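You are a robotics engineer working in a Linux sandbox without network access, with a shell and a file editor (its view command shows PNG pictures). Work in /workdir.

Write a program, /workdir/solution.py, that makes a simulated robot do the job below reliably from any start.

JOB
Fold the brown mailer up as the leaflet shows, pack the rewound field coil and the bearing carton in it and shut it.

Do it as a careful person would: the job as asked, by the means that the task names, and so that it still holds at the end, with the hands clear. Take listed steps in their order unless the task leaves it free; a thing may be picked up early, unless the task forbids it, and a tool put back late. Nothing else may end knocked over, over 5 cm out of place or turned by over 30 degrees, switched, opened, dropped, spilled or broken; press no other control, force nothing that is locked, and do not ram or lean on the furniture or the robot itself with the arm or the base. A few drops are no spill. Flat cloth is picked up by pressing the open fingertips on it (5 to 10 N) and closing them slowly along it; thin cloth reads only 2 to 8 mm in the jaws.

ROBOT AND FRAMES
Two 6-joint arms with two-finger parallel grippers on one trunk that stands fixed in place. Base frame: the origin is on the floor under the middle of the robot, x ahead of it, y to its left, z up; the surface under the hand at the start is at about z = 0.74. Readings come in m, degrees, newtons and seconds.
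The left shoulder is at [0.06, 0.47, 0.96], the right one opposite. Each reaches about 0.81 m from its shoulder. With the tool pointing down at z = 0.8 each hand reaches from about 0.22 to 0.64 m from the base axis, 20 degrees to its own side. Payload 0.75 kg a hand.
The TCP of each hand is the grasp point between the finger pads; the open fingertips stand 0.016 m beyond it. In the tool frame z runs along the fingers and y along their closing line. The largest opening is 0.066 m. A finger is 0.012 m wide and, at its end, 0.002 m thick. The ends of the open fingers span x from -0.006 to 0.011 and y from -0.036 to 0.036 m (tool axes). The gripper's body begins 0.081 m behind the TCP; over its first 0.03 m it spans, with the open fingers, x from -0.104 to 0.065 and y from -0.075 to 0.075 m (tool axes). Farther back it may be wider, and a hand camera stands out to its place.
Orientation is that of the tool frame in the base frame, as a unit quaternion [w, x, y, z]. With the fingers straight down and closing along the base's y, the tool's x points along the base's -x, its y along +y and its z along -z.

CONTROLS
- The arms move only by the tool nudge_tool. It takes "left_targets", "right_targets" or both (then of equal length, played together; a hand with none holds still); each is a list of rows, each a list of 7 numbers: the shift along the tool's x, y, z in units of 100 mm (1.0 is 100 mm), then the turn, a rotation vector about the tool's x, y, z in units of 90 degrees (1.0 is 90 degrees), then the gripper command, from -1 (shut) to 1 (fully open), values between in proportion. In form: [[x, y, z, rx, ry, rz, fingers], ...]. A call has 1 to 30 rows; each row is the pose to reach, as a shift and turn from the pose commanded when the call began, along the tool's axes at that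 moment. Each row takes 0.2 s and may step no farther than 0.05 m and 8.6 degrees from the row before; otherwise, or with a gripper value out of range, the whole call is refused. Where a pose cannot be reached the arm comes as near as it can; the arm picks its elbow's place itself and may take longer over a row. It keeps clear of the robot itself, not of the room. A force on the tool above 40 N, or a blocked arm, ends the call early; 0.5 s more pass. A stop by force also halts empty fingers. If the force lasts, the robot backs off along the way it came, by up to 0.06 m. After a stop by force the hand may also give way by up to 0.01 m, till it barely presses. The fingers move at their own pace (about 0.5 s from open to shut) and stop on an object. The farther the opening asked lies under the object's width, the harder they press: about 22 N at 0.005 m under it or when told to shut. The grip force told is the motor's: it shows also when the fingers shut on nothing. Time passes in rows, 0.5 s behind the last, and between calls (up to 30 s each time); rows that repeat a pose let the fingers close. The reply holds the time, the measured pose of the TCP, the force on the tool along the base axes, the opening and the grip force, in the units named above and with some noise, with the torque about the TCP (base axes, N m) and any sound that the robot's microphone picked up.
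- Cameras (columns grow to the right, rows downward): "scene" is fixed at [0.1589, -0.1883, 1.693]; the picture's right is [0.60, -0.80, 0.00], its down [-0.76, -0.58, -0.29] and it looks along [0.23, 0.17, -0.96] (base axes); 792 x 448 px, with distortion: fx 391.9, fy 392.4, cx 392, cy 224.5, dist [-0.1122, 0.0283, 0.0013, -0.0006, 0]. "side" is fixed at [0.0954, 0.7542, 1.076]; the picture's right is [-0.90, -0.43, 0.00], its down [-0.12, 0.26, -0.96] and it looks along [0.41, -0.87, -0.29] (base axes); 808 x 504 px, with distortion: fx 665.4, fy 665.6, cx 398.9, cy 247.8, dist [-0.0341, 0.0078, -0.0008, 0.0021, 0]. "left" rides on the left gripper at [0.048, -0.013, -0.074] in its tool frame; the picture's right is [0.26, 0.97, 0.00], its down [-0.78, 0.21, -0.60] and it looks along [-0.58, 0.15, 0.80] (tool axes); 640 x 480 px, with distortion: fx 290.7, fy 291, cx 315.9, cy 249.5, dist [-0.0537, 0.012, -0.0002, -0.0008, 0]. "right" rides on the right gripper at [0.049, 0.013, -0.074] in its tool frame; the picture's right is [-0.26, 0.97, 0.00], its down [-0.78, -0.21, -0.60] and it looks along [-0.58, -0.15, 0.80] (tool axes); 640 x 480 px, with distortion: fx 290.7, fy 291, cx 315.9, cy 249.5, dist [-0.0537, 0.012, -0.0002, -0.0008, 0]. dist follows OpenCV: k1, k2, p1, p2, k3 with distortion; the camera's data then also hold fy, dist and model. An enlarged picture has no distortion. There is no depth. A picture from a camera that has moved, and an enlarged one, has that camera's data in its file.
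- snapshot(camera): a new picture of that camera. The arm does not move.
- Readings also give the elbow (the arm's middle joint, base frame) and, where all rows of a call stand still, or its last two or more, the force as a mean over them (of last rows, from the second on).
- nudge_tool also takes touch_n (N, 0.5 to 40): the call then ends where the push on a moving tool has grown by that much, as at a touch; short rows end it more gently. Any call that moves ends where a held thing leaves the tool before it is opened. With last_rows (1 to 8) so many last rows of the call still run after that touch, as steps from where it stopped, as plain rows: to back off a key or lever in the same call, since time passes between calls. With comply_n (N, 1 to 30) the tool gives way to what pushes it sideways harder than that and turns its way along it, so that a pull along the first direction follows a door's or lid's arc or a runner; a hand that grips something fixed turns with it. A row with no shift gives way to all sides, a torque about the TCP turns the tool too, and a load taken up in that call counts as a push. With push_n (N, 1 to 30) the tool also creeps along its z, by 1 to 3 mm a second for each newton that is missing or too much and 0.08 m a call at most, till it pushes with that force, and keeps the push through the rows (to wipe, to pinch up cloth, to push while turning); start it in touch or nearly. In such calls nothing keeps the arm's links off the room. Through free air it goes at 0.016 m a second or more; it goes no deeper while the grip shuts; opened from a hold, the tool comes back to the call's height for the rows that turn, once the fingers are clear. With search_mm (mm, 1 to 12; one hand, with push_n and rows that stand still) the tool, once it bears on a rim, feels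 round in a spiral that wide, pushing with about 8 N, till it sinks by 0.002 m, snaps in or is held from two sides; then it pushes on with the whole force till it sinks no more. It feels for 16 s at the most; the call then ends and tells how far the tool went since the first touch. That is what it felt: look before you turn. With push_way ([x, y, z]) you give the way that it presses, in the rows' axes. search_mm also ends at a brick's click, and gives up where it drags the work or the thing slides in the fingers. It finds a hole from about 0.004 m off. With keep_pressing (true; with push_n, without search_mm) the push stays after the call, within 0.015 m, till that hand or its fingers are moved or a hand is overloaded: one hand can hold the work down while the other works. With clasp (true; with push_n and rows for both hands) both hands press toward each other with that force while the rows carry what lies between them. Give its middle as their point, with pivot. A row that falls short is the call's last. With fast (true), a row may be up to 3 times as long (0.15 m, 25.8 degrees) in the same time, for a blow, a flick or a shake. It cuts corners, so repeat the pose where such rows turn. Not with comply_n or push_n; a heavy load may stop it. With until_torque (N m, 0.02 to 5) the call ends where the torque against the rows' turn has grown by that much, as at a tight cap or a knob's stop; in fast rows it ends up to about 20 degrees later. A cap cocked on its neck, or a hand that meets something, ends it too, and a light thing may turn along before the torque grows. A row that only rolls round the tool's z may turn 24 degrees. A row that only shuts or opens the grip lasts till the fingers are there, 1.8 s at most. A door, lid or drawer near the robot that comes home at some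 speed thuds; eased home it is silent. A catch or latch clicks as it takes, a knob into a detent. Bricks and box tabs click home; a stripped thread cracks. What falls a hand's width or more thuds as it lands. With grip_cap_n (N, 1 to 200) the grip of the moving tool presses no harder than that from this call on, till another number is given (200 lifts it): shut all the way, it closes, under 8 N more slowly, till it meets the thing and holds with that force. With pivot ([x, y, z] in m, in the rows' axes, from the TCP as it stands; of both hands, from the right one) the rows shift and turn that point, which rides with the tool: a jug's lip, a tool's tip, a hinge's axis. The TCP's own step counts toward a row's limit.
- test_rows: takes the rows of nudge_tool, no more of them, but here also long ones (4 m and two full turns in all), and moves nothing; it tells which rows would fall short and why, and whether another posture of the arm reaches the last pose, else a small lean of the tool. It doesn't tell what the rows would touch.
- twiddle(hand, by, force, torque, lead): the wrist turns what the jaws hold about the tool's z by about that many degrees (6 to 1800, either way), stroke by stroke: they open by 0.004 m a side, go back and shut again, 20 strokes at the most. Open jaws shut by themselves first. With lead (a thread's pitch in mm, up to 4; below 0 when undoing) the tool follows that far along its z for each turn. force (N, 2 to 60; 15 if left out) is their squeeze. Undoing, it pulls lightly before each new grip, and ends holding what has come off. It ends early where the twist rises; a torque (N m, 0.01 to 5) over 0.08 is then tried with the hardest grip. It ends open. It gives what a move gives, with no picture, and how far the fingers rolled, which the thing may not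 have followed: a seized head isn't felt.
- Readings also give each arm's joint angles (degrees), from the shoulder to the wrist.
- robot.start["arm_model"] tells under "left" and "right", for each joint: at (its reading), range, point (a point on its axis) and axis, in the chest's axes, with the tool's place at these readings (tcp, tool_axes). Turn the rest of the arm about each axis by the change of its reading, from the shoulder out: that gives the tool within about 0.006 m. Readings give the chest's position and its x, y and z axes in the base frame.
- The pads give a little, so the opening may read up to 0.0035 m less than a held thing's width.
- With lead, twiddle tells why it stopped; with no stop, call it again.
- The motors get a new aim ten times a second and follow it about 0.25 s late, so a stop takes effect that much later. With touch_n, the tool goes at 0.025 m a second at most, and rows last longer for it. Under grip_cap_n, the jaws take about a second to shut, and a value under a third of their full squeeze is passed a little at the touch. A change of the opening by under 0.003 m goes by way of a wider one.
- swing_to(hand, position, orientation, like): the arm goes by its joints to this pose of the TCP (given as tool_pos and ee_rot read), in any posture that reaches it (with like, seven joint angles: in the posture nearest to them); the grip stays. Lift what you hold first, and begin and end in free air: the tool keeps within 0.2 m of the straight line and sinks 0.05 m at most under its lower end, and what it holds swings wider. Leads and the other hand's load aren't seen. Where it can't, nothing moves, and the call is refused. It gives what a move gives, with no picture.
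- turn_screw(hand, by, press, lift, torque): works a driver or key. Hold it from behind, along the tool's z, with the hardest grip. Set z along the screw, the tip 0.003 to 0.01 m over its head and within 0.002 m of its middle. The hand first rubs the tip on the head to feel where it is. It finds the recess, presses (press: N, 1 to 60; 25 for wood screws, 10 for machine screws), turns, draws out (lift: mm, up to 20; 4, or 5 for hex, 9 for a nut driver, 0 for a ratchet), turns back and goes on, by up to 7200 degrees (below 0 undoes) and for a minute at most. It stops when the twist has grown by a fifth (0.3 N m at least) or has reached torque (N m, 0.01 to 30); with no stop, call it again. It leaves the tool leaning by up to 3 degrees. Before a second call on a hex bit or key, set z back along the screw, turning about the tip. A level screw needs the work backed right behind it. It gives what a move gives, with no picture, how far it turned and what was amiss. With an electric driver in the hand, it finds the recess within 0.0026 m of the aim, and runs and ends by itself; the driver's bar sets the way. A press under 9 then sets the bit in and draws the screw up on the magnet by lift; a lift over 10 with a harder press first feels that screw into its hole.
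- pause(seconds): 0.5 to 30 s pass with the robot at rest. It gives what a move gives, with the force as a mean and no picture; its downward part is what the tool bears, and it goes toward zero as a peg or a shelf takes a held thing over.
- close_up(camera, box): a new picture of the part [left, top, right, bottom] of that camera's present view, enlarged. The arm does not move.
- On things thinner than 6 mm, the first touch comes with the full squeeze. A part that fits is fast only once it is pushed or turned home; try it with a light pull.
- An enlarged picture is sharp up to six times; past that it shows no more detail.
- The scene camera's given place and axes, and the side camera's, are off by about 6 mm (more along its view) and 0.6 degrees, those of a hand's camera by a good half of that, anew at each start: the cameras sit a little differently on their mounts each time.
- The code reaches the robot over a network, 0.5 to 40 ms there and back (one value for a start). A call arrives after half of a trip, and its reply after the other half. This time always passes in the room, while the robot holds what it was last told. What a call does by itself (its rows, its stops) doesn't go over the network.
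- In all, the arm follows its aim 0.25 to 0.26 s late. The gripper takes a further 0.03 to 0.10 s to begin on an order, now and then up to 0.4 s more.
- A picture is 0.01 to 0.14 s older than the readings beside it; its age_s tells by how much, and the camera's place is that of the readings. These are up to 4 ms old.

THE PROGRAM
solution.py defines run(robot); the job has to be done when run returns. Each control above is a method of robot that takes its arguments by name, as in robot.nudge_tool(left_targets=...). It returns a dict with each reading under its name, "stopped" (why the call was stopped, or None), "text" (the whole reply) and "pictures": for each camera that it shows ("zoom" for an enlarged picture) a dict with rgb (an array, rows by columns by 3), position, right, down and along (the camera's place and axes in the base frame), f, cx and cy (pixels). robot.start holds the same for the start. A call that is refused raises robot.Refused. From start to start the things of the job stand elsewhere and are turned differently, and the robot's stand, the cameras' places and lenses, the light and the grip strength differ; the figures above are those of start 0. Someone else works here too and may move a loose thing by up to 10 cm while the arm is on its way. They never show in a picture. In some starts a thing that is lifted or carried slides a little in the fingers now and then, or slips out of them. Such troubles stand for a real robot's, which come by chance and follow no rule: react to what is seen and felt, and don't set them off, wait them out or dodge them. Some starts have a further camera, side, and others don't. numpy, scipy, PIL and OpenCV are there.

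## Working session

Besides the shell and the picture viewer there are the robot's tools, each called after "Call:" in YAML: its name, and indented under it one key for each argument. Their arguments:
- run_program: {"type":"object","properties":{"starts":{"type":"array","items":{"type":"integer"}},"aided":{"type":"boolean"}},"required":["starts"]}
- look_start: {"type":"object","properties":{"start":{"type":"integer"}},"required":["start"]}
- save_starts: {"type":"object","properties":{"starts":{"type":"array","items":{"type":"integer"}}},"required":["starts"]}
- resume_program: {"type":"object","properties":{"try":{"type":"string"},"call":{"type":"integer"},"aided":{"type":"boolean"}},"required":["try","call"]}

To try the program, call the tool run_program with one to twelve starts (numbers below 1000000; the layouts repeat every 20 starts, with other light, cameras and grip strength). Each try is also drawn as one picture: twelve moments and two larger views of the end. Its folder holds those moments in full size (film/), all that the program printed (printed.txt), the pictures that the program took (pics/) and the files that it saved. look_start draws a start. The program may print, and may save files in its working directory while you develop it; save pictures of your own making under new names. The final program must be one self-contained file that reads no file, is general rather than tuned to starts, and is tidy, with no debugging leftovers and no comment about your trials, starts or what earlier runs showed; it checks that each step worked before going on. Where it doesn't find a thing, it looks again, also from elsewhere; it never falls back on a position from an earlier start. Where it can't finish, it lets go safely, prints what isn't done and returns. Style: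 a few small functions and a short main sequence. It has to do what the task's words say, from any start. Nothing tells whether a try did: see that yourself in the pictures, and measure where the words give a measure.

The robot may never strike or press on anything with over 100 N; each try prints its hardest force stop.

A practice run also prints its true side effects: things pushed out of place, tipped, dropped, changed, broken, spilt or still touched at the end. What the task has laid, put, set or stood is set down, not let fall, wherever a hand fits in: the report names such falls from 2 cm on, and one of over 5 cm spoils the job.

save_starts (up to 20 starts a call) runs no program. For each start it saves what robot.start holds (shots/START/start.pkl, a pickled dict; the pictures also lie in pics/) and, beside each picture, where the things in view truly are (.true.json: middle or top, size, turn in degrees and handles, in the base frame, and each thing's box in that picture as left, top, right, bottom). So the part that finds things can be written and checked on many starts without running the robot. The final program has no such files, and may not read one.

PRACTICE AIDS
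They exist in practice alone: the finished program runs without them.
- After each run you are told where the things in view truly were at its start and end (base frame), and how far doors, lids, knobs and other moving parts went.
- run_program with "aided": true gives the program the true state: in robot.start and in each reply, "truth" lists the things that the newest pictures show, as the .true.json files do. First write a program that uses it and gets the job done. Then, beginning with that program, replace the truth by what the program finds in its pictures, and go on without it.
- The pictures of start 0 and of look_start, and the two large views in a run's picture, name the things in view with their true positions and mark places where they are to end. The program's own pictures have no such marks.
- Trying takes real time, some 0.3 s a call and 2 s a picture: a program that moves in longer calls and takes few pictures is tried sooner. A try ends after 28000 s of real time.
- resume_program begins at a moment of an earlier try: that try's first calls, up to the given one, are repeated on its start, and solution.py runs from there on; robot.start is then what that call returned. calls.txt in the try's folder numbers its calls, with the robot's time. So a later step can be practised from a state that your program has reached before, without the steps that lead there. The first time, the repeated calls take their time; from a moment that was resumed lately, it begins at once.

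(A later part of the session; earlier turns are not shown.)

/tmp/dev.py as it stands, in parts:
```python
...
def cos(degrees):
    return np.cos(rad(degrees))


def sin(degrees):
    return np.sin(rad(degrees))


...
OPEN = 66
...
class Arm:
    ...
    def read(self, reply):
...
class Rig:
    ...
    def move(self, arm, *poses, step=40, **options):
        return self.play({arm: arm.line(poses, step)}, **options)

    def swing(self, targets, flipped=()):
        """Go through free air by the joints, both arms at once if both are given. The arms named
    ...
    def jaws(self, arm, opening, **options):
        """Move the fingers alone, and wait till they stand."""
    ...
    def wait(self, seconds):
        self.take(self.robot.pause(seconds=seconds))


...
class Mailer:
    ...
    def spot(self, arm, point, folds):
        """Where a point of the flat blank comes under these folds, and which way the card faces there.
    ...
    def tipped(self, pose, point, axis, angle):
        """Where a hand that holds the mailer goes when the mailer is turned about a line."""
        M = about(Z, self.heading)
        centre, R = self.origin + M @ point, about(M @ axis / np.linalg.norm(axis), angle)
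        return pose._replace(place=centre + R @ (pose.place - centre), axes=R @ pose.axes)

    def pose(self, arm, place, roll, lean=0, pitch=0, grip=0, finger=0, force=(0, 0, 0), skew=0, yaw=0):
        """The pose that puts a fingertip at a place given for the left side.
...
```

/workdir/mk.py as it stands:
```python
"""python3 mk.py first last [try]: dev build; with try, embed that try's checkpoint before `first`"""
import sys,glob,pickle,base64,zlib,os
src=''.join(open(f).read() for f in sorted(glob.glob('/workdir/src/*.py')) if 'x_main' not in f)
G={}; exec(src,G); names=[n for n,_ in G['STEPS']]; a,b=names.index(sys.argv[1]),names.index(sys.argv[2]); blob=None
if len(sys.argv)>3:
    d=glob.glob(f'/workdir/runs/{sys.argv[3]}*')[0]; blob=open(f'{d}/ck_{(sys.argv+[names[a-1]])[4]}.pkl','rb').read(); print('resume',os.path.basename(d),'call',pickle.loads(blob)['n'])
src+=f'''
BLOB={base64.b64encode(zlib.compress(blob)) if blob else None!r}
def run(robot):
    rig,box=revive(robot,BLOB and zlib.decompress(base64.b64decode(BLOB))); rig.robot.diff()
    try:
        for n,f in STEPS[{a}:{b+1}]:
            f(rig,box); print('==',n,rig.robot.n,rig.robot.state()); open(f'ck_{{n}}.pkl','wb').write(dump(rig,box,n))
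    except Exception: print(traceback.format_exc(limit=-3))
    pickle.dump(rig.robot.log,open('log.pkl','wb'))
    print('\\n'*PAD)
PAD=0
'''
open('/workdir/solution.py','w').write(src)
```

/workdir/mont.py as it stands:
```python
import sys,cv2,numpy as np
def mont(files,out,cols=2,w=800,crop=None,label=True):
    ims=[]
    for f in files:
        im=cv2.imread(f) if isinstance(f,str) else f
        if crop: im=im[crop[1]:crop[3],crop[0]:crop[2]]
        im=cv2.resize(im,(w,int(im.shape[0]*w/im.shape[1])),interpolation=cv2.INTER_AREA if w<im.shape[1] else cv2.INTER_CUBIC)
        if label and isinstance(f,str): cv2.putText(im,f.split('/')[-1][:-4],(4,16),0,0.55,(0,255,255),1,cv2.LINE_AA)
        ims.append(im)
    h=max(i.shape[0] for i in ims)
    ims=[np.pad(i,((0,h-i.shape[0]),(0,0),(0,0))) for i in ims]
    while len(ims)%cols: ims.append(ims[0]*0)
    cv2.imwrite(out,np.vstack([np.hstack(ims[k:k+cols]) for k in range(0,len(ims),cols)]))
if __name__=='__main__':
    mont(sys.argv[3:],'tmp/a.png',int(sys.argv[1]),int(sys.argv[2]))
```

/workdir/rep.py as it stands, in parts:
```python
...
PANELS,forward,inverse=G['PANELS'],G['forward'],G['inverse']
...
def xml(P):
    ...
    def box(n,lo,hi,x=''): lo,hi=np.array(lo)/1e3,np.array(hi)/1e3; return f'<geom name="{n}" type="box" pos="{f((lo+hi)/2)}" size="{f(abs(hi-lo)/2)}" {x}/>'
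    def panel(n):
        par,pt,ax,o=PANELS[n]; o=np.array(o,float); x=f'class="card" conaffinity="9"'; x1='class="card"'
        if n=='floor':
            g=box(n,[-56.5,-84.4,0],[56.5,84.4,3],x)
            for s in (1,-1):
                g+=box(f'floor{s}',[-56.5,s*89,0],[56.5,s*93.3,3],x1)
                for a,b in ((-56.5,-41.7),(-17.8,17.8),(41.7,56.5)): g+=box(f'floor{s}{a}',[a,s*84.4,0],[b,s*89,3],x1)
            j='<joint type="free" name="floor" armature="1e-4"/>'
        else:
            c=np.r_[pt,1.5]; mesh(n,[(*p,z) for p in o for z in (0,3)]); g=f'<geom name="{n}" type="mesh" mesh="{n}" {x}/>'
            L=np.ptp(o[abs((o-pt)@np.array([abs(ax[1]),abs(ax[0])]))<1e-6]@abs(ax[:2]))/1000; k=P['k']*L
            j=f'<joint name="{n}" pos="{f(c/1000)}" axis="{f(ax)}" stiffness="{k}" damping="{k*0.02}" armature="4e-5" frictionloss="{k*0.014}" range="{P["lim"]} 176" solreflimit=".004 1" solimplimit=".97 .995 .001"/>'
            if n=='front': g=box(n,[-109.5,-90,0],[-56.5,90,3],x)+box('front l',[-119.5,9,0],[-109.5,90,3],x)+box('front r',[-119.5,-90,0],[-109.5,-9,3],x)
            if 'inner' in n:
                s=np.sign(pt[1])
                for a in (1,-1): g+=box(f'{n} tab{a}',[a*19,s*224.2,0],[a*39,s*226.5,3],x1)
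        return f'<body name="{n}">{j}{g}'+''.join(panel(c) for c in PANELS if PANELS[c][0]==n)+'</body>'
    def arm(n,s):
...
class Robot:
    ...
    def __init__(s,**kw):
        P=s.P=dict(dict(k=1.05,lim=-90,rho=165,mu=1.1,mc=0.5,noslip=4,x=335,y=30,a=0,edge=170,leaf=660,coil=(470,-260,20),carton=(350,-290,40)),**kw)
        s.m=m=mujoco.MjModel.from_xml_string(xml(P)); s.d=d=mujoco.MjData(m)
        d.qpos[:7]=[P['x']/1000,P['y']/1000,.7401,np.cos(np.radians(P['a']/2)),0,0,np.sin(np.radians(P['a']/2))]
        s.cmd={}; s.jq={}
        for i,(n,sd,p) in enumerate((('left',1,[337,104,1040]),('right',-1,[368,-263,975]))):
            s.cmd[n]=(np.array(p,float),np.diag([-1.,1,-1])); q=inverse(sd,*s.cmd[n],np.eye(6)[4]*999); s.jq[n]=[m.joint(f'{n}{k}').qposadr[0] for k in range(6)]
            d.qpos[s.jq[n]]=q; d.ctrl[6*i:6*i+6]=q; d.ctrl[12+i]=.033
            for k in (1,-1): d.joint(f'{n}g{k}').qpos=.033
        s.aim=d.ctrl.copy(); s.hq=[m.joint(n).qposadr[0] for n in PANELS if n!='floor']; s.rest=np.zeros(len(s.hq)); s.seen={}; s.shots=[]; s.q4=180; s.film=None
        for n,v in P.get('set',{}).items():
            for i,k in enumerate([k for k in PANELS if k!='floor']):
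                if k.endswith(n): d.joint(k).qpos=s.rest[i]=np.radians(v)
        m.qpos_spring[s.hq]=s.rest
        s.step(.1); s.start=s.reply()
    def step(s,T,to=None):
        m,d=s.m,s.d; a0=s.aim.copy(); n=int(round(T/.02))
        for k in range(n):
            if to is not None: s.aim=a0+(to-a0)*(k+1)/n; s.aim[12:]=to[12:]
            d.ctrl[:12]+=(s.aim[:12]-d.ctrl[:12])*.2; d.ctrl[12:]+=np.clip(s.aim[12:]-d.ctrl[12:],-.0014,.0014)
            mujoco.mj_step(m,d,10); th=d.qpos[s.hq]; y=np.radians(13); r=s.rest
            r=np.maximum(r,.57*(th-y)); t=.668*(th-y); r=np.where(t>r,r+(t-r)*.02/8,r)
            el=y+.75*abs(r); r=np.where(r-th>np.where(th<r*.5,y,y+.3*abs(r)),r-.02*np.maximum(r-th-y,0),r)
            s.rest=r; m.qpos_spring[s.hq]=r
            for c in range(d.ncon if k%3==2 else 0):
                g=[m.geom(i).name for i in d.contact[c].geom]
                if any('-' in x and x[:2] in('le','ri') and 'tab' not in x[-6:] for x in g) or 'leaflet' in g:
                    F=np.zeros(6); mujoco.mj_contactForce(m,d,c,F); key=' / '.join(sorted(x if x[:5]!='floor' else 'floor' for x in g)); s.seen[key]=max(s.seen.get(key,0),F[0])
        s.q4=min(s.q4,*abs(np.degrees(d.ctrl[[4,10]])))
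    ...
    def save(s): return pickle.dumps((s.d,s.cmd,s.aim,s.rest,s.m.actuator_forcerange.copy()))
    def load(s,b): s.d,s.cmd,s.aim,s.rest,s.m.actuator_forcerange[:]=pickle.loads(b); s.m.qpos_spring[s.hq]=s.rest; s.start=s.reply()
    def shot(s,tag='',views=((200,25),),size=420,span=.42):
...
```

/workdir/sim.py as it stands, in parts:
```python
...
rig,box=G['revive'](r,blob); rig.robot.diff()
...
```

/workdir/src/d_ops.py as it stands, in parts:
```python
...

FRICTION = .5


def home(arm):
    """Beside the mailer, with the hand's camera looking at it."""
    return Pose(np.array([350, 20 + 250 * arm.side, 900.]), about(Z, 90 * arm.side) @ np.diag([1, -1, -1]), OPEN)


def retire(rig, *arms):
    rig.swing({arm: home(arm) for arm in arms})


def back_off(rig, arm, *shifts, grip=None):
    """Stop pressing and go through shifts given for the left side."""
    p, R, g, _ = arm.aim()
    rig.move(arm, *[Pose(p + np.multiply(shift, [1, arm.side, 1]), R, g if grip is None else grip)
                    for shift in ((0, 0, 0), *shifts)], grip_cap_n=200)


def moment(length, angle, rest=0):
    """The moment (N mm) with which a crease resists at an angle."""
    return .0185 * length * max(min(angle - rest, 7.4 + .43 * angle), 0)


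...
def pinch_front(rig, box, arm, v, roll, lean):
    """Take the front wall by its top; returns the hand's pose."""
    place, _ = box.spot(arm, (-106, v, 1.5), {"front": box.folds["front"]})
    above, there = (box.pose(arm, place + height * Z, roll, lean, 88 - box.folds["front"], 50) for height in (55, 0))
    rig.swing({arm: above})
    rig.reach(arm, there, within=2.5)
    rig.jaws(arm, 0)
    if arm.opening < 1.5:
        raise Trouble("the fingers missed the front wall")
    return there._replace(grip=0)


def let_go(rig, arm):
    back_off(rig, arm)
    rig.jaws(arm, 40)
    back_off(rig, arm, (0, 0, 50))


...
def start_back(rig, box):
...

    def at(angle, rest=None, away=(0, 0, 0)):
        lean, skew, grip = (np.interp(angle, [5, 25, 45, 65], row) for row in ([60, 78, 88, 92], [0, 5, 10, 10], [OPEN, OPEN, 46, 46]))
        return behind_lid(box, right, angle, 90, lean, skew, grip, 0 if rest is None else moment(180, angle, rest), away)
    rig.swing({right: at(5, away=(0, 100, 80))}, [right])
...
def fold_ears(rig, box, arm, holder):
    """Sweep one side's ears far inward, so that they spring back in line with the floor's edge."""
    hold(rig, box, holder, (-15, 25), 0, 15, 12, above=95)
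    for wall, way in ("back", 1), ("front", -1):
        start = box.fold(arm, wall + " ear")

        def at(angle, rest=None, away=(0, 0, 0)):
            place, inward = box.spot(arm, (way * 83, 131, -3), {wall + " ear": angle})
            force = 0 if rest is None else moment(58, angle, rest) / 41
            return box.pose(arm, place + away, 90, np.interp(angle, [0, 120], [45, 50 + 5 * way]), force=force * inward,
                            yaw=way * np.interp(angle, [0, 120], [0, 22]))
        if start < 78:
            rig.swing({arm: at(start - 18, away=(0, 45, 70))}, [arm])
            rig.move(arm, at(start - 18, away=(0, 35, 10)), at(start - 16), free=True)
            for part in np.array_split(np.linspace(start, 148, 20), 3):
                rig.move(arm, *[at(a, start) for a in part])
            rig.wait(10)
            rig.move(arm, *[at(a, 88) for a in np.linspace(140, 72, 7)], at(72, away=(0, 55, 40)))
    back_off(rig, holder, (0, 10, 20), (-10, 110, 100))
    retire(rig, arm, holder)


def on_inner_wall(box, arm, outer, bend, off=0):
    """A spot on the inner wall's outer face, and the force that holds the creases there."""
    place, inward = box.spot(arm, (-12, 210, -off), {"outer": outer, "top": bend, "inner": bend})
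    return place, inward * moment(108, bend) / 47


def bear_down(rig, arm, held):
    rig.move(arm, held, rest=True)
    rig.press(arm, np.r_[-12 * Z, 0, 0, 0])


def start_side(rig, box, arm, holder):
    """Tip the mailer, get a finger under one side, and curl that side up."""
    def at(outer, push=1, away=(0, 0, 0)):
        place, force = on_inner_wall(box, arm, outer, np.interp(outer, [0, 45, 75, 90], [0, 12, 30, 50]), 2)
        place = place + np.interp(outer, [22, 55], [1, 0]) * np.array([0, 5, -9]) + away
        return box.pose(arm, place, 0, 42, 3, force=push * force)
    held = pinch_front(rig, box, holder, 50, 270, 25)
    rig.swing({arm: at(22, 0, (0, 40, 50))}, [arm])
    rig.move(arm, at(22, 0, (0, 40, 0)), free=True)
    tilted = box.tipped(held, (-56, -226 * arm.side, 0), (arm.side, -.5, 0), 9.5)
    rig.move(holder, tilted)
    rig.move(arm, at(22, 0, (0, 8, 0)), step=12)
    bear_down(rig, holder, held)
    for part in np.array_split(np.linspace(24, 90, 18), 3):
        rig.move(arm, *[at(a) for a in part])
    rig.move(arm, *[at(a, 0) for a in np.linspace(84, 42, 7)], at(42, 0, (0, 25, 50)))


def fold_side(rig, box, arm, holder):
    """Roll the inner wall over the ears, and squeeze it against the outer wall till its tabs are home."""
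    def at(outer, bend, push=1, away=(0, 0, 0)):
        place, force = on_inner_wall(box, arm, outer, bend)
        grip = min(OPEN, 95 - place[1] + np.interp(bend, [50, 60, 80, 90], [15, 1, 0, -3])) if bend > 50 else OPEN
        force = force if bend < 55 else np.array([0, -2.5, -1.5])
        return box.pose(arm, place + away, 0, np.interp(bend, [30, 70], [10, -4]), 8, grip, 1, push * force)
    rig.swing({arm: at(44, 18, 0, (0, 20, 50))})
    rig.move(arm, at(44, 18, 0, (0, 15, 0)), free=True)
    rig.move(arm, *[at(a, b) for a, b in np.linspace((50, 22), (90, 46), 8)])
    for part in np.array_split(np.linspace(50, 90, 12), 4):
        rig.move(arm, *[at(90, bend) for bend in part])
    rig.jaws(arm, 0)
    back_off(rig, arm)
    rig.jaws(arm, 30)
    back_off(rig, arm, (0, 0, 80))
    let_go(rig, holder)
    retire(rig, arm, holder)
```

```bash
cd /workdir
python3 - <<'E'
import re
s=open('rep.py').read()
s=s.replace("s.rest=r; m.qpos_spring[s.hq]=r","s.rest=r; s.spring()")
s=s.replace("        m.qpos_spring[s.hq]=s.rest\n        s.step(.1)","        s.spring()\n        s.step(.1)")
s=s.replace("s.m.qpos_spring[s.hq]=s.rest; s.start","s.spring(); s.start")
s=s.replace("    def step(s,T,to=None):","""    def spring(s):
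        m=s.m; j=[m.joint(n).id for n in PANELS if n!='floor']; band=s.P['band']*np.maximum(s.rest,0)
        m.qpos_spring[s.hq]=s.rest-band; m.dof_frictionloss[m.jnt_dofadr[j]]=m.jnt_stiffness[j]*(band+.014)
    def step(s,T,to=None):""")
s=s.replace("dict(k=1.05,","dict(k=1.0,band=.09,")
s=s.replace('''frictionloss="{k*0.014}"''','''frictionloss="{k*0.014}" solreffriction=".004 1" solimpfriction=".99 .999 .001"''')
open('rep.py','w').write(s)
s=open('src/d_ops.py').read()
a=s.index("def start_side"); b=s.index("def fold_side")
s=s[:a]+'''def start_side(rig, box, arm, holder):
    """Tip the mailer, get a finger under one side, and curl that side up."""
    def at(outer, push=1, away=(0, 0, 0)):
        place, force = on_inner_wall(box, arm, outer, np.interp(outer, [0, 45, 75, 90], [0, 12, 32, 56]))
        place = place + np.interp(outer, [24, 40], [1, 0]) * np.array([0, -4, -8]) + away
        return box.pose(arm, place, 0, np.interp(outer, [30, 80], [55, 42]), 3, np.interp(outer, [45, 85], [OPEN, 45]), -1, push * force)
    held = pinch_front(rig, box, holder, 50, 270, 25)
    rig.swing({arm: at(24, 0, (0, 75, 50))}, [arm])
    rig.move(arm, at(24, 0, (0, 75, 5)), free=True)
    tilted = box.tipped(held, (-56, -160 * arm.side, 0), (arm.side, -.7, 0), 16)
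    rig.move(holder, tilted)
    rig.move(arm, at(24, 0), step=20)
    bear_down(rig, holder, held)
    for part in np.array_split(np.linspace(26, 90, 18), 3):
        rig.move(arm, *[at(a) for a in part])
    rig.move(arm, *[at(a, 0) for a in np.linspace(84, 42, 7)], at(42, 0, (0, 45, 20)), at(42, 0, (0, 60, 70)))


'''+s[b:]
s=s.replace("place, inward = box.spot(arm, (-12, 210, -off)","place, inward = box.spot(arm, (-12, 208, -off)")
open('src/d_ops.py','w').write(s)
E
time python3 sim.py curlL curlL film=2 "views=((180,15),)" span=.5 rng=20,-2 "set={'front':76,'back':72,'ear':90}" y=40
```

```text
1 t2 L6 tip(298,270,284.7) e(0.1,0.1,0.0) op66.0 | B=69 at=(335,40,1,h0,t0)
2 t5 L14 tip(350,273,144.7) e(-0.0,0.0,-0.0) op66.0 R14 tip(350,-232,144.7) e(-0.1,0.2,0.0) op66.0 | L=-2
3 t6 L4 tip(410,212,94.8) e(-0.3,-0.3,0.1) op66.0 R4 tip(410,-173,94.7) e(-0.1,-0.1,0.0) op66.0 | 
4 t8 L5 tip(320,242,174.7) e(-0.1,-0.0,-0.0) op66.0 R5 tip(320,-202,174.7) e(-0.2,0.1,-0.0) op66.0 | 
5 t9 L3 tip(350,273,144.7) e(0.1,0.3,0.0) op66.0 R3 tip(350,-233,144.7) e(0.5,-0.7,-0.0) op66.0 | B=68
6 t15 R26 tip(-69,-50,104.7) e(-0.3,0.2,0.2) op50.0 | 
7 t16 R3 tip(-69,-50,49.5) e(-0.2,0.0,-0.0) op50.0 | 
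8 t17 R2 tip(-69,-49,49.7) e(-0.4,0.5,0.1) op2.7 | lo=-1 at=(335,40,1,h-1,t0)
9 t18 R2 tip(-69,-49,49.6) e(-0.9,0.6,0.0) op2.7 | at=(335,40,1,h-0,t0)
10 t22 L19 tip(-14,246,125.2) e(-0.2,-0.1,-0.0) op66.0 | B=69 at=(332,42,1,h0,t0)
11 t23 L3 tip(-13,246,80.5) e(0.5,-0.0,0.2) op66.0 | 
12 t24 R3 tip(-65,-68,72.0) e(13.2,-4.2,1.4) op2.7 | F=67 B=67 lo=-2 ro=8 rt=2 ri=2 at=(343,32,32,h0,t14)
13 t25 L4 tip(-14,171,75.2) e(-0.2,0.2,-0.1) op66.0 | F=66 ro=9 at=(343,32,32,h1,t14)
14 t27 R4 tip(-71,-49,53.2) e(-2.9,1.0,3.6) op2.7 | F=74 B=66 lo=20 lt=7 li=6 ro=0 rt=0 ri=0 at=(332,42,3,h-0,t2)
15 t27 R1 tip(-72,-53,48.7) e(-3.1,-2.5,-0.8) op2.7 | F=75 B=65 lt=8 li=7 at=(333,38,0,h-1,t0)
16 t29 L6 tip(-14,139,118.3) e(-0.6,0.1,-0.2) op66.0 | lo=41 lt=17 li=13 at=(334,37,1,h-1,t0)
17 t31 L6 tip(-16,75,124.0) e(-3.0,-0.9,-0.8) op54.3 | L=-1 lo=62 lt=35 li=29 at=(333,40,1,h-1,t0)
18 t32 L6 tip(-15,24,72.6) e(-1.7,-4.5,4.6) op44.6 | B=68 L=-2 lfe=91 lbe=106 lo=89 lt=42 li=66 at=(332,40,0,h0,t0)
19 t35 L11 tip(-14,205,184.7) e(-0.2,-0.0,-0.2) op66.0 | B=66 lbe=88 lo=43 lt=25 li=32 at=(335,38,1,h-1,t0)
== curlL 26s q4>0 F=75 B=66 L=-2 lfe=91 lbe=88 lo=43 lt=25 li=32 rfe=90 rbe=90 at=(335,38,1,h-1,t0) 
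    front / R-f1 21.7; front r / R-f1 7.0; front / R-f-1 11.1; front r / R-f-1 9.0; R-rail / slab 38.8; L inner / L-f-1 5.0
real	0m23.071s
user	0m22.168s
sys	0m0.396s
```

```bash
cd /workdir && python3 - <<'E'
s=open('src/d_ops.py').read()
s=s.replace('''            place, inward = box.spot(arm, (way * 83, 131, -3), {wall + " ear": angle})
            force = 0 if rest is None else moment(58, angle, rest) / 41
            return box.pose(arm, place + away, 90, np.interp(angle, [0, 120], [45, 50 + 5 * way]), force=force * inward,
''','''            place, inward = box.spot(arm, (way * 72, 131, -3), {wall: 88, wall + " ear": angle})
            force = 0 if rest is None else moment(50, angle, rest) / 41
            return box.pose(arm, place + away, 90, np.interp(angle, [0, 120], [45, 50 + 5 * way]), force=force * inward,
''')
s=s.replace('''            rig.swing({arm: at(start - 18, away=(0, 45, 70))}, [arm])
            rig.move(arm, at(start - 18, away=(0, 35, 10)), at(start - 16), free=True)
''','''            rig.swing({arm: at(start - 25, away=(0, 45, 80))}, [arm])
            rig.move(arm, at(start - 25, away=(0, 40, 30)), at(start - 25, away=(0, 20, 5)), at(start - 20), free=True)
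''')
s=s.replace('''    above, there = (box.pose(arm, place + height * Z, roll, lean, 88 - box.folds["front"], 50) for height in (55, 0))
''','''    above, there = (box.pose(arm, place + height * Z, roll, lean, grip=50) for height in (55, 0))
''').replace('''place, _ = box.spot(arm, (-106, v, 1.5), {"front": box.folds["front"]})''','''place, _ = box.spot(arm, (-106, v, 1.5), {"front": 90})''')
s=s.replace("tilted = box.tipped(held, (-56, -160 * arm.side, 0), (arm.side, -.7, 0), 16)","tilted = box.tipped(held, (51, -224 * arm.side, 0), (arm.side, .6, 0), 12.5)")
open('src/d_ops.py','w').write(s)
E
time python3 sim.py earsL earsR "set={'front':86,'back':83,'front ear':-14}" y=40 v=0; python3 sim.py curlL sideL film=2 "views=((180,15),)" span=.4 rng=20,-12
```

```text
== earsL 58s q4>2 F=83 B=73 L=-2 lfe=83 lbe=85 rfe=-14 at=(337,31,1,h-3,t0) 
    floor / R-f1 17.1; floor / R-f-1 6.0; L back ear / L-f-1 2.3; L back ear / L-f1 4.3; L front ear / L-rail 26.4; front r / R-f-1 0.6; L front ear / L-f1 1.5; L front ear / L-f-1 2.1
== earsR 57s q4>2 F=78 B=78 L=-2 lfe=83 lbe=85 rfe=82 rbe=71 rw=-1 at=(343,40,1,h-3,t0) 
    floor / L-f1 9.6; floor / L-f-1 21.3; R back ear / R-f1 3.9; R back ear / R-f-1 3.1; R front ear / R-rail 37.4; front l / L-f1 3.5; R front ear / R-f-1 2.1; R wing / R-rail 0.5; R front ear / R-f1 2.2
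46 t130 R27 tip(-58,-50,105.4) e(-1.5,-0.2,-0.6) op50.0 | 
47 t131 R3 tip(-56,-50,51.3) e(0.9,-0.3,0.3) op50.0 | 
48 t132 R2 tip(-52,-49,52.2) e(4.7,0.5,1.1) op2.6 | F=86 B=77 L=-1 lo=-1 ro=1 at=(352,38,1,h-5,t1)
49 t133 R2 tip(-53,-49,52.2) e(3.7,1.1,1.1) op2.6 | lo=-2 at=(352,39,2,h-5,t1)
50 t138 L20 tip(-13,246,125.3) e(0.1,-0.1,0.0) op66.0 | F=87 B=78 rfe=83 at=(348,42,2,h-5,t1)
51 t139 L3 tip(-13,246,80.4) e(0.4,0.0,0.2) op66.0 | at=(347,42,2,h-5,t1)
52 t140 R2 tip(-47,-65,93.6) e(0.9,-1.3,-0.4) op2.7 | F=80 L=-2 ro=8 at=(344,35,36,h-1,t20)
53 t141 L4 tip(-14,171,75.2) e(-0.3,0.0,-0.0) op66.0 | ro=11 at=(342,36,36,h0,t21)
54 t142 R3 tip(-60,-50,55.0) e(-3.3,-0.0,3.9) op2.7 | F=86 B=77 L=-1 lo=20 lt=8 li=6 ro=0 at=(342,39,2,h-4,t1)
55 t143 R1 tip(-59,-52,51.7) e(-2.8,-1.6,0.8) op2.7 | F=87 li=7 at=(343,38,1,h-4,t0)
56 t144 L6 tip(-13,139,118.8) e(0.2,0.1,0.2) op66.0 | F=89 lfe=84 lo=35 lt=21 li=18 at=(344,35,1,h-4,t0)
57 t146 L6 tip(-15,75,124.2) e(-1.8,-0.6,-0.6) op54.3 | F=87 lfe=86 lo=58 lt=38 li=32 ro=1 at=(342,40,1,h-4,t0)
58 t148 L6 tip(-13,24,73.2) e(0.0,-4.3,5.1) op44.6 | F=91 B=79 lfe=89 lbe=103 lo=84 lt=46 li=65 ro=0 at=(343,38,0,h-3,t0)
59 t150 L11 tip(-13,205,184.7) e(-0.0,-0.0,-0.1) op66.0 | F=92 B=78 lbe=85 lo=33 lt=22 li=28 rfe=82 rw=0 at=(344,35,0,h-3,t0)
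== curlL 26s q4>2 F=92 B=78 L=-1 lfe=89 lbe=85 lo=33 lt=22 li=28 rfe=82 rbe=71 at=(344,35,0,h-3,t0) 
    front / R-f1 21.7; front / R-f-1 15.1; front r / R-f-1 13.4; front r / R-f1 9.6; L inner / L-f-1 5.1; L inner tab-1 / L-f-1 1.3
60 t155 L20 tip(-11,204,139.5) e(-0.1,0.0,-0.1) op66.0 | lfe=88
61 t156 L3 tip(-11,199,89.5) e(-0.0,0.1,-0.0) op66.0 | B=77 at=(345,35,0,h-3,t0)
62 t158 L8 tip(-9,79,67.0) e(2.4,2.6,0.3) op66.0 | lfe=89 lo=37 lt=56 li=58 at=(346,34,0,h-3,t0)
63 t159 L3 tip(-5,72,64.0) e(6.8,-1.4,13.1) op54.1 | lfe=88 lbe=96 lo=43 lt=67 li=52 at=(349,31,0,h-4,t0)
64 t160 L3 tip(1,62,65.3) e(11.7,-12.3,28.1) op41.0 | B=78 lfe=89 lbe=112 lo=55 lt=69 li=47 at=(351,27,0,h-6,t0)
65 t161 L3 tip(5,54,65.5) e(14.9,-26.3,39.3) op26.5 | B=83 L=0 lbe=133 lo=67 lt=67 at=(353,25,0,h-8,t0)
66 t162 L3 tip(6,63,64.3) e(15.9,-24.1,43.8) op7.8 | F=91 B=92 L=1 lbe=158 lo=73 lt=68 li=46 at=(354,30,0,h-8,t0)
67 t163 L2 tip(6,71,64.3) e(16.4,-17.0,43.9) op-0.8 | F=87 L=0 lfe=88 lbe=159 li=45 at=(354,34,0,h-8,t0)
68 t164 L1 tip(6,73,64.3) e(16.4,-14.6,43.9) op-1.1 | F=86 lo=74 li=44 at=(355,37,0,h-7,t0)
69 t165 L2 tip(6,58,64.5) e(16.2,-29.5,43.9) op29.5 | F=90 B=87 lbe=149 lo=73 li=45 at=(355,35,0,h-9,t0)
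70 t166 L4 tip(-9,91,100.1) e(2.7,2.3,0.2) op30.0 | B=77 L=-1 lfe=87 lbe=78 lo=49 lt=41 li=36 at=(354,33,0,h-9,t0)
71 t167 R1 tip(-54,-47,50.8) e(3.7,-2.2,-0.2) op2.7 | F=87 lfe=84 lt=43 li=39 at=(351,40,1,h-5,t0)
72 t168 R2 tip(-59,-45,50.8) e(-1.2,-0.1,-0.2) op40.0 | li=38 at=(351,39,0,h-5,t0)
73 t169 R3 tip(-58,-45,101.3) e(0.3,-0.4,0.3) op40.0 | 
74 t175 L27 tip(-5,237,144.7) e(0.0,0.2,-0.0) op66.0 R27 tip(18,-267,144.0) e(-0.9,0.0,-0.7) op66.0 | lo=41 lt=35 li=31 at=(351,39,1,h-5,t0)
== sideL 25s q4>2 F=87 B=77 L=-1 lfe=84 lbe=78 lo=41 lt=35 li=31 rfe=82 rbe=71 at=(351,39,1,h-5,t0) 
    front / R-f1 18.6; front r / R-f1 7.7; front / R-f-1 25.5; front r / R-f-1 18.7; L inner tab-1 / L-f1 0.5; L inner / L-f1 25.3; L inner / L-f-1 52.0
real	1m2.840s
user	1m0.099s
sys	0m0.193s
```

View /workdir/tmp/a.png

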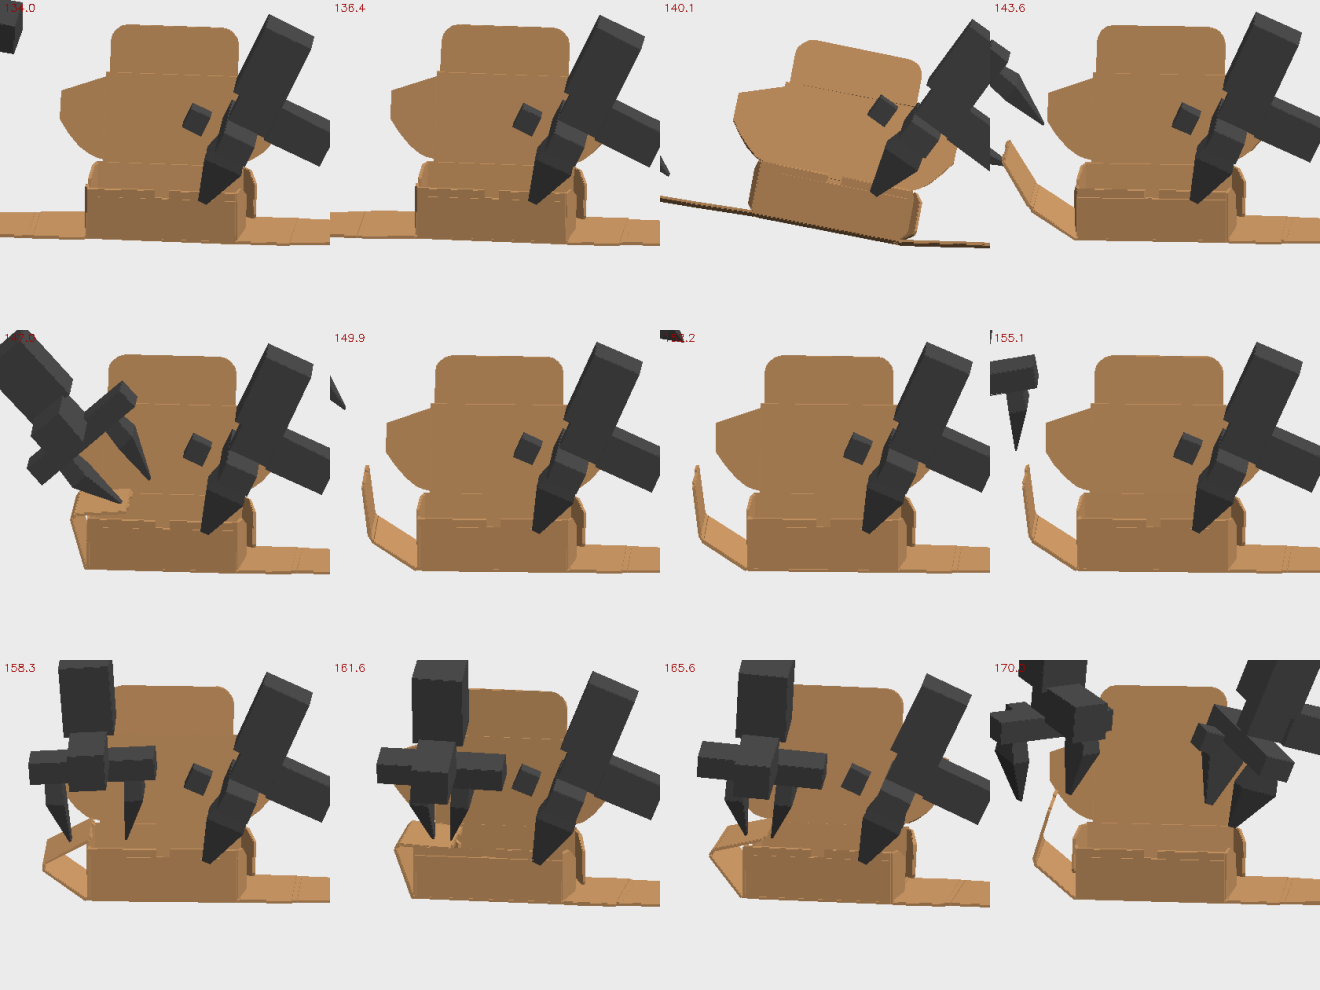

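```bash
cd /workdir && python3 - <<'E'
s=open('src/d_ops.py').read()
a=s.index("def fold_side")
s=s[:a]+'''def fold_side(rig, box, arm, holder):
    """Roll the inner wall over the ears, and squeeze it against the outer wall till its tabs are home.

    The inner finger starts by the crease and slides toward the edge, which draws the outer wall
    upright; the outer finger then backs that wall."""
    def at(v, z, lean, grip, force=(0, 0)):
        return box.pose(arm, (-12, v, z), 0, lean, 8, grip, 1, (0, *force))

    def rolling(angle):
        v, z = 85 - 44 * cos(angle), 66 - 44 * sin(angle)
        grip = min(95 - v + np.interp(angle, [0, 15, 70, 90], [3, 0, 0, -2]), OPEN)
        return at(v, z, np.interp(angle, [0, 45], [8, 0]), grip, (0, -2 * cos(angle)))
    rig.swing({arm: at(185, 135, 10, OPEN)})
    rig.move(arm, at(180, 68, 10, OPEN), free=True)
    rig.move(arm, at(140, 72, 10, OPEN, (-1, 0)), at(110, 80, 10, OPEN, (-1.5, 0)), at(75, 81, 10, OPEN, (-2, -1)),
             at(55, 75, 9, OPEN, (-2, -2)), at(42, 68, 8, 60, (-2, -2)), step=12)
    for part in np.array_split(np.linspace(5, 90, 12), 4):
        rig.move(arm, *map(rolling, part))
    rig.jaws(arm, 0)
    back_off(rig, arm)
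    rig.jaws(arm, 30)
    back_off(rig, arm, (0, 0, 80))
    let_go(rig, holder)
    retire(rig, arm, holder)
'''
s=s.replace("[0, 12, 32, 56]","[0, 12, 30, 46]").replace("np.linspace(26, 90, 18)","np.linspace(26, 96, 18)")
s=s.replace("(way * 72, 131, -3)","(way * 78, 131, -3)")
open('src/d_ops.py','w').write(s)
E
python3 sim.py curlL sideL film=2 "views=((180,15),)" span=.3 rng=58,-18 "set={'front':82,'back':83,'ear':89}" y=40 tag="'b'" | tail -26
```

```text
14 t26 R3 tip(-59,-50,54.8) e(-2.2,-0.4,3.7) op2.7 | F=86 B=78 L=-1 lo=19 lt=8 li=6 ro=0 at=(340,32,3,h-4,t2)
15 t27 R1 tip(-59,-52,51.4) e(-2.2,-1.5,0.5) op2.7 | F=87 lo=20 li=7 at=(340,30,1,h-4,t0)
16 t29 L6 tip(-15,134,120.1) e(-1.5,-0.6,-0.6) op65.2 | L=0 lo=45 lt=15 li=12 at=(339,32,1,h-4,t0)
17 t31 L6 tip(-15,68,122.0) e(-1.8,-0.3,-0.8) op52.3 | lo=68 lt=34 li=28 at=(338,33,1,h-4,t0)
18 t32 L6 tip(-14,21,77.4) e(-1.4,0.8,-1.2) op45.0 | lo=88 lt=55 li=46 at=(338,34,1,h-4,t0)
19 t35 L11 tip(-14,205,184.7) e(-0.2,-0.1,-0.2) op66.0 | B=79 lo=43 lt=25 li=20 at=(336,35,1,h-3,t0)
== curlL 26s q4>1 F=87 B=79 lfe=89 lbe=89 lo=43 lt=25 li=20 rfe=89 rbe=89 at=(336,35,1,h-3,t0) 
    front / R-f1 22.0; front / R-f-1 11.8; front r / R-f-1 12.8; front r / R-f1 10.9; L inner / L-f-1 1.2
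20 t40 L20 tip(-12,217,129.3) e(-0.4,-0.4,0.0) op66.0 | B=80 lo=42 at=(334,36,1,h-3,t0)
21 t41 L3 tip(-11,212,62.3) e(-0.2,-0.1,0.0) op66.0 | at=(334,37,1,h-3,t0)
22 t44 L14 tip(-15,69,63.3) e(-3.3,-2.9,-0.6) op59.9 | lfe=90 lbe=90 lo=89 lt=52 li=43 at=(333,37,1,h-3,t0)
23 t45 L3 tip(-13,71,47.8) e(-0.9,1.9,-0.8) op51.3 | lbe=94 lo=90 lt=60 li=55 at=(333,38,1,h-4,t0)
24 t46 L3 tip(-11,74,36.8) e(1.2,-0.3,1.2) op41.9 | F=91 lbe=89 lo=87 lt=66 li=70 at=(334,33,0,h-3,t0)
25 t47 L3 tip(-9,78,29.2) e(2.6,-3.3,3.6) op27.5 | B=81 L=-1 lo=88 lt=68 li=87 at=(336,31,0,h-3,t0)
26 t48 L3 tip(-9,87,25.4) e(2.9,-1.5,3.3) op9.2 | L=0 lbe=90 lo=89 lt=70 li=110 at=(336,32,0,h-3,t0)
27 t49 L2 tip(-11,90,25.5) e(1.3,1.0,3.5) op8.5 | lo=90 lt=68 li=112 at=(334,35,0,h-3,t0)
28 t50 L2 tip(-11,92,25.5) e(1.0,2.9,3.5) op8.6 | at=(333,37,0,h-3,t0)
29 t51 L1 tip(-11,93,25.6) e(1.0,3.4,3.6) op8.5 | at=(333,38,0,h-4,t0)
30 t52 L2 tip(-12,83,24.5) e(0.1,-5.4,2.5) op30.2 | L=-1 lbe=89 lo=88 lt=64 li=94 at=(333,35,0,h-3,t0)
31 t53 L4 tip(-11,90,101.8) e(1.4,1.3,-0.2) op30.0 | F=87 B=80 lo=47 lt=35 li=59 at=(335,37,1,h-4,t0)
32 t54 R1 tip(-59,-48,53.3) e(-5.7,3.8,2.2) op2.7 | F=88 at=(336,36,1,h-4,t0)
33 t55 R2 tip(-53,-52,51.0) e(0.8,-0.2,0.0) op40.0 | F=83 at=(337,36,1,h-4,t0)
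34 t56 R3 tip(-53,-52,100.9) e(0.2,-0.1,-0.1) op40.0 | 
35 t61 L26 tip(0,238,144.7) e(-0.0,0.1,-0.0) op66.0 R26 tip(30,-267,144.7) e(-0.0,-0.0,-0.0) op66.0 | 
== sideL 26s q4>3 F=83 B=80 L=-1 lfe=90 lbe=89 lo=47 lt=35 li=59 rfe=89 rbe=89 at=(337,36,1,h-4,t0) 
    front / R-f1 11.7; front r / R-f1 11.1; front / R-f-1 11.2; front r / R-f-1 10.9; L inner tab-1 / L-f1 0.3; L inner / L-f1 18.8; L outer / L-f-1 24.1
```

View /workdir/tmp/a.png

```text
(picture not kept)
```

```bash
cd /workdir && python3 - <<'E'
s=open('src/d_ops.py').read()
a=s.index("            place, inward = box.spot(arm, (way * 78"); b=s.index("        if start < 78:")
s=s[:a]+'''            height = np.interp(angle, [70, 148], [40, 27])
            place, inward = box.spot(arm, (way * (56.5 + height), 131, -3), {wall: 88, wall + " ear": angle})
            force, swung = 0 if rest is None else moment(50, angle, rest) / 41, way * np.interp(angle, [0, 120], [0, 1])
            return box.pose(arm, place + away, 90 + SGN * 10 * swung, 45 + 5 * (abs(swung) + swung), force=force * inward, yaw=22 * swung)
'''+s[b:]
s=s.replace("FRICTION = .5\n","FRICTION = .5\nSGN = 1\n")
open('src/d_ops.py','w').write(s)
E
python3 sim.py earsL earsL "set={'front':83,'back':81,'front ear':-14}" y=40 | tail -22; sed -i 's/^SGN = 1/SGN = -1/' src/d_ops.py; python3 sim.py earsL earsL "set={'front':83,'back':81,'front ear':-14}" y=40 | tail -22
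```

```text
6 t12 R14 tip(-16,-24,99.5) e(-1.0,0.6,0.2) op-1.0 | 
7 t14 R4 tip(-15,-25,11.6) e(0.3,0.1,0.3) op-1.0 | 
8 t15 R3 tip(-16,-27,4.1) e(-0.6,-1.4,-0.1) op-1.1 | B=78 at=(335,40,0,h0,t0)
9 t15 R1 tip(-16,-27,4.1) e(-0.6,-1.4,-0.1) op-1.1 | 
10 t20 L22 tip(79,170,120.7) e(-0.1,0.0,-0.1) op-1.0 | 
11 t22 L5 tip(76,127,41.0) e(-0.3,-0.4,0.1) op-1.0 | 
12 t24 L7 tip(33,122,43.2) e(1.8,0.2,0.8) op-1.1 | B=83 lbe=49
13 t26 L7 tip(20,86,40.1) e(2.8,-0.0,2.3) op-1.0 | B=84 lbe=101
14 t27 L6 tip(37,58,33.0) e(5.1,0.8,3.5) op-1.0 | B=81 lbe=149
15 t37 | 
16 t40 L9 tip(20,162,82.2) e(-0.0,0.1,-0.2) op-1.0 | B=79 lbe=87
17 t41 L4 tip(-87,164,120.4) e(0.1,0.2,-0.1) op-1.0 | 
18 t42 L5 tip(-84,121,40.6) e(0.1,0.0,0.0) op-1.0 | 
19 t44 L7 tip(-38,124,42.7) e(-1.5,-1.4,0.5) op-1.1 | F=85 lfe=41
20 t46 L7 tip(-17,89,39.5) e(-0.6,-0.7,1.0) op-1.1 | F=90 B=78 lfe=99 lw=-1 at=(335,40,0,h-0,t0)
21 t48 L6 tip(-31,58,30.9) e(1.0,0.2,1.5) op-1.0 | F=87 B=77 L=-2 lfe=147
22 t58 | lfe=148
23 t60 L9 tip(-20,162,82.2) e(0.1,0.1,-0.3) op-1.0 | F=79 lfe=86
24 t62 R6 tip(-25,-135,104.2) e(0.2,-0.0,-0.1) op-1.0 | at=(335,40,1,h-0,t0)
25 t67 L22 tip(15,233,144.8) e(0.2,0.0,0.1) op66.0 R22 tip(15,-273,144.6) e(-0.2,0.0,-0.1) op66.0 | 
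== earsL 58s q4>2 F=79 B=77 L=-2 lfe=86 lbe=87 lw=-1 rfe=-14 at=(335,40,1,h-0,t0) 
    floor / R-f1 14.9; floor / R-f-1 3.9; L back ear / L-f-1 2.4; L back ear / L-f1 4.1; L front ear / L-f1 1.7; L wing / L-rail 0.3; L front ear / L-f-1 2.0
6 t12 R14 tip(-16,-24,99.5) e(-1.0,0.6,0.2) op-1.0 | 
7 t14 R4 tip(-15,-25,11.6) e(0.3,0.1,0.3) op-1.0 | 
8 t15 R3 tip(-16,-27,4.1) e(-0.6,-1.4,-0.1) op-1.1 | B=78 at=(335,40,0,h0,t0)
9 t15 R1 tip(-16,-27,4.1) e(-0.6,-1.4,-0.1) op-1.1 | 
10 t20 L22 tip(79,170,120.7) e(-0.1,0.0,-0.1) op-1.0 | 
11 t22 L5 tip(76,127,41.0) e(-0.3,-0.4,0.1) op-1.0 | 
12 t24 L7 tip(33,122,43.2) e(1.9,0.2,0.8) op-1.1 | B=83 lbe=49
13 t26 L7 tip(20,86,40.1) e(3.0,0.1,2.3) op-1.0 | B=85 lbe=102
14 t27 L6 tip(48,68,37.9) e(16.1,10.8,8.3) op-1.1 | F=84 B=58 L=-2 lfe=20 lbe=134
15 t37 | F=79 B=54 lfe=37 lbe=136 at=(334,39,1,h0,t0)
16 t40 L9 tip(20,162,82.2) e(-0.0,0.1,-0.2) op-1.0 | B=73 L=-1 lfe=11 lbe=79 at=(334,39,0,h0,t0)
17 t41 L4 tip(-87,164,120.4) e(0.1,0.2,-0.1) op-1.0 | 
18 t42 L5 tip(-84,121,40.6) e(0.1,0.0,0.0) op-1.0 | 
19 t44 L7 tip(-38,124,42.4) e(-1.6,-1.2,0.2) op-1.1 | F=83 lfe=43 at=(335,39,0,h0,t0)
20 t46 L7 tip(-18,89,39.4) e(-1.1,-0.9,0.9) op-1.1 | F=90 lfe=98
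21 t48 L6 tip(-31,57,31.1) e(1.0,-0.2,1.7) op-1.0 | F=88 lfe=146
22 t58 | F=87
23 t60 L9 tip(-20,162,82.2) e(0.1,0.1,-0.3) op-1.0 | F=80 lfe=86
24 t62 R6 tip(-25,-135,104.2) e(0.2,-0.0,-0.1) op-1.0 | at=(335,39,1,h0,t0)
25 t67 L22 tip(15,233,144.8) e(0.2,0.0,0.1) op66.0 R22 tip(15,-273,144.6) e(-0.2,0.0,-0.1) op66.0 | 
== earsL 58s q4>2 F=80 B=73 L=-1 lfe=86 lbe=79 rfe=-14 at=(335,39,1,h0,t0) 
    floor / R-f1 17.0; floor / R-f-1 5.7; L back ear / L-f-1 2.6; L back ear / L-f1 3.4; L front ear / L-rail 22.6; front r / R-f-1 1.5; L front ear / L-f1 1.5; L front ear / L-f-1 2.5
```

```bash
cd /workdir && python3 - <<'E'
s=open('src/d_ops.py').read()
s=s.replace("SGN = -1\n","").replace("90 + SGN * 10 * swung","90 + 10 * swung")
s=s.replace('''        def at(angle, rest=None, away=(0, 0, 0)):
            height = np.interp(angle, [70, 148], [40, 27])
''','''        def at(angle, rest=None, away=(0, 0, 0), height=40):
''')
s=s.replace('''                rig.move(arm, *[at(a, start) for a in part])
            rig.wait(10)
            rig.move(arm, *[at(a, 88) for a in np.linspace(140, 72, 7)], at(72, away=(0, 55, 40)))''','''                rig.move(arm, *[at(a, start, height=min(40, 52 - a / 6)) for a in part])
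            rig.wait(10)
            rig.move(arm, *[at(a, 88, height=17 + a / 15) for a in np.linspace(140, 72, 7)], at(72, away=(0, 55, 25)))''')
open('src/d_ops.py','w').write(s)
s=open('src/z_steps.py').read()
open('src/z_steps.py','w').write(s)
E
python3 sim.py earsL earsL "set={'front':83,'back':81,'front ear':-14}" y=40 v=0 | tail -22; python3 mk.py earsL sideL 029
```

```text
== earsL 58s q4>2 F=84 B=75 L=-2 lfe=86 lbe=87 lw=-1 rfe=-14 at=(335,40,1,h-0,t0) 
    floor / R-f1 14.9; floor / R-f-1 3.9; L back ear / L-f-1 1.7; L back ear / L-f1 2.4; L front ear / L-f1 1.7; L wing / L-rail 0.4; L front ear / L-f-1 2.5
resume 029_start0 call 95
```

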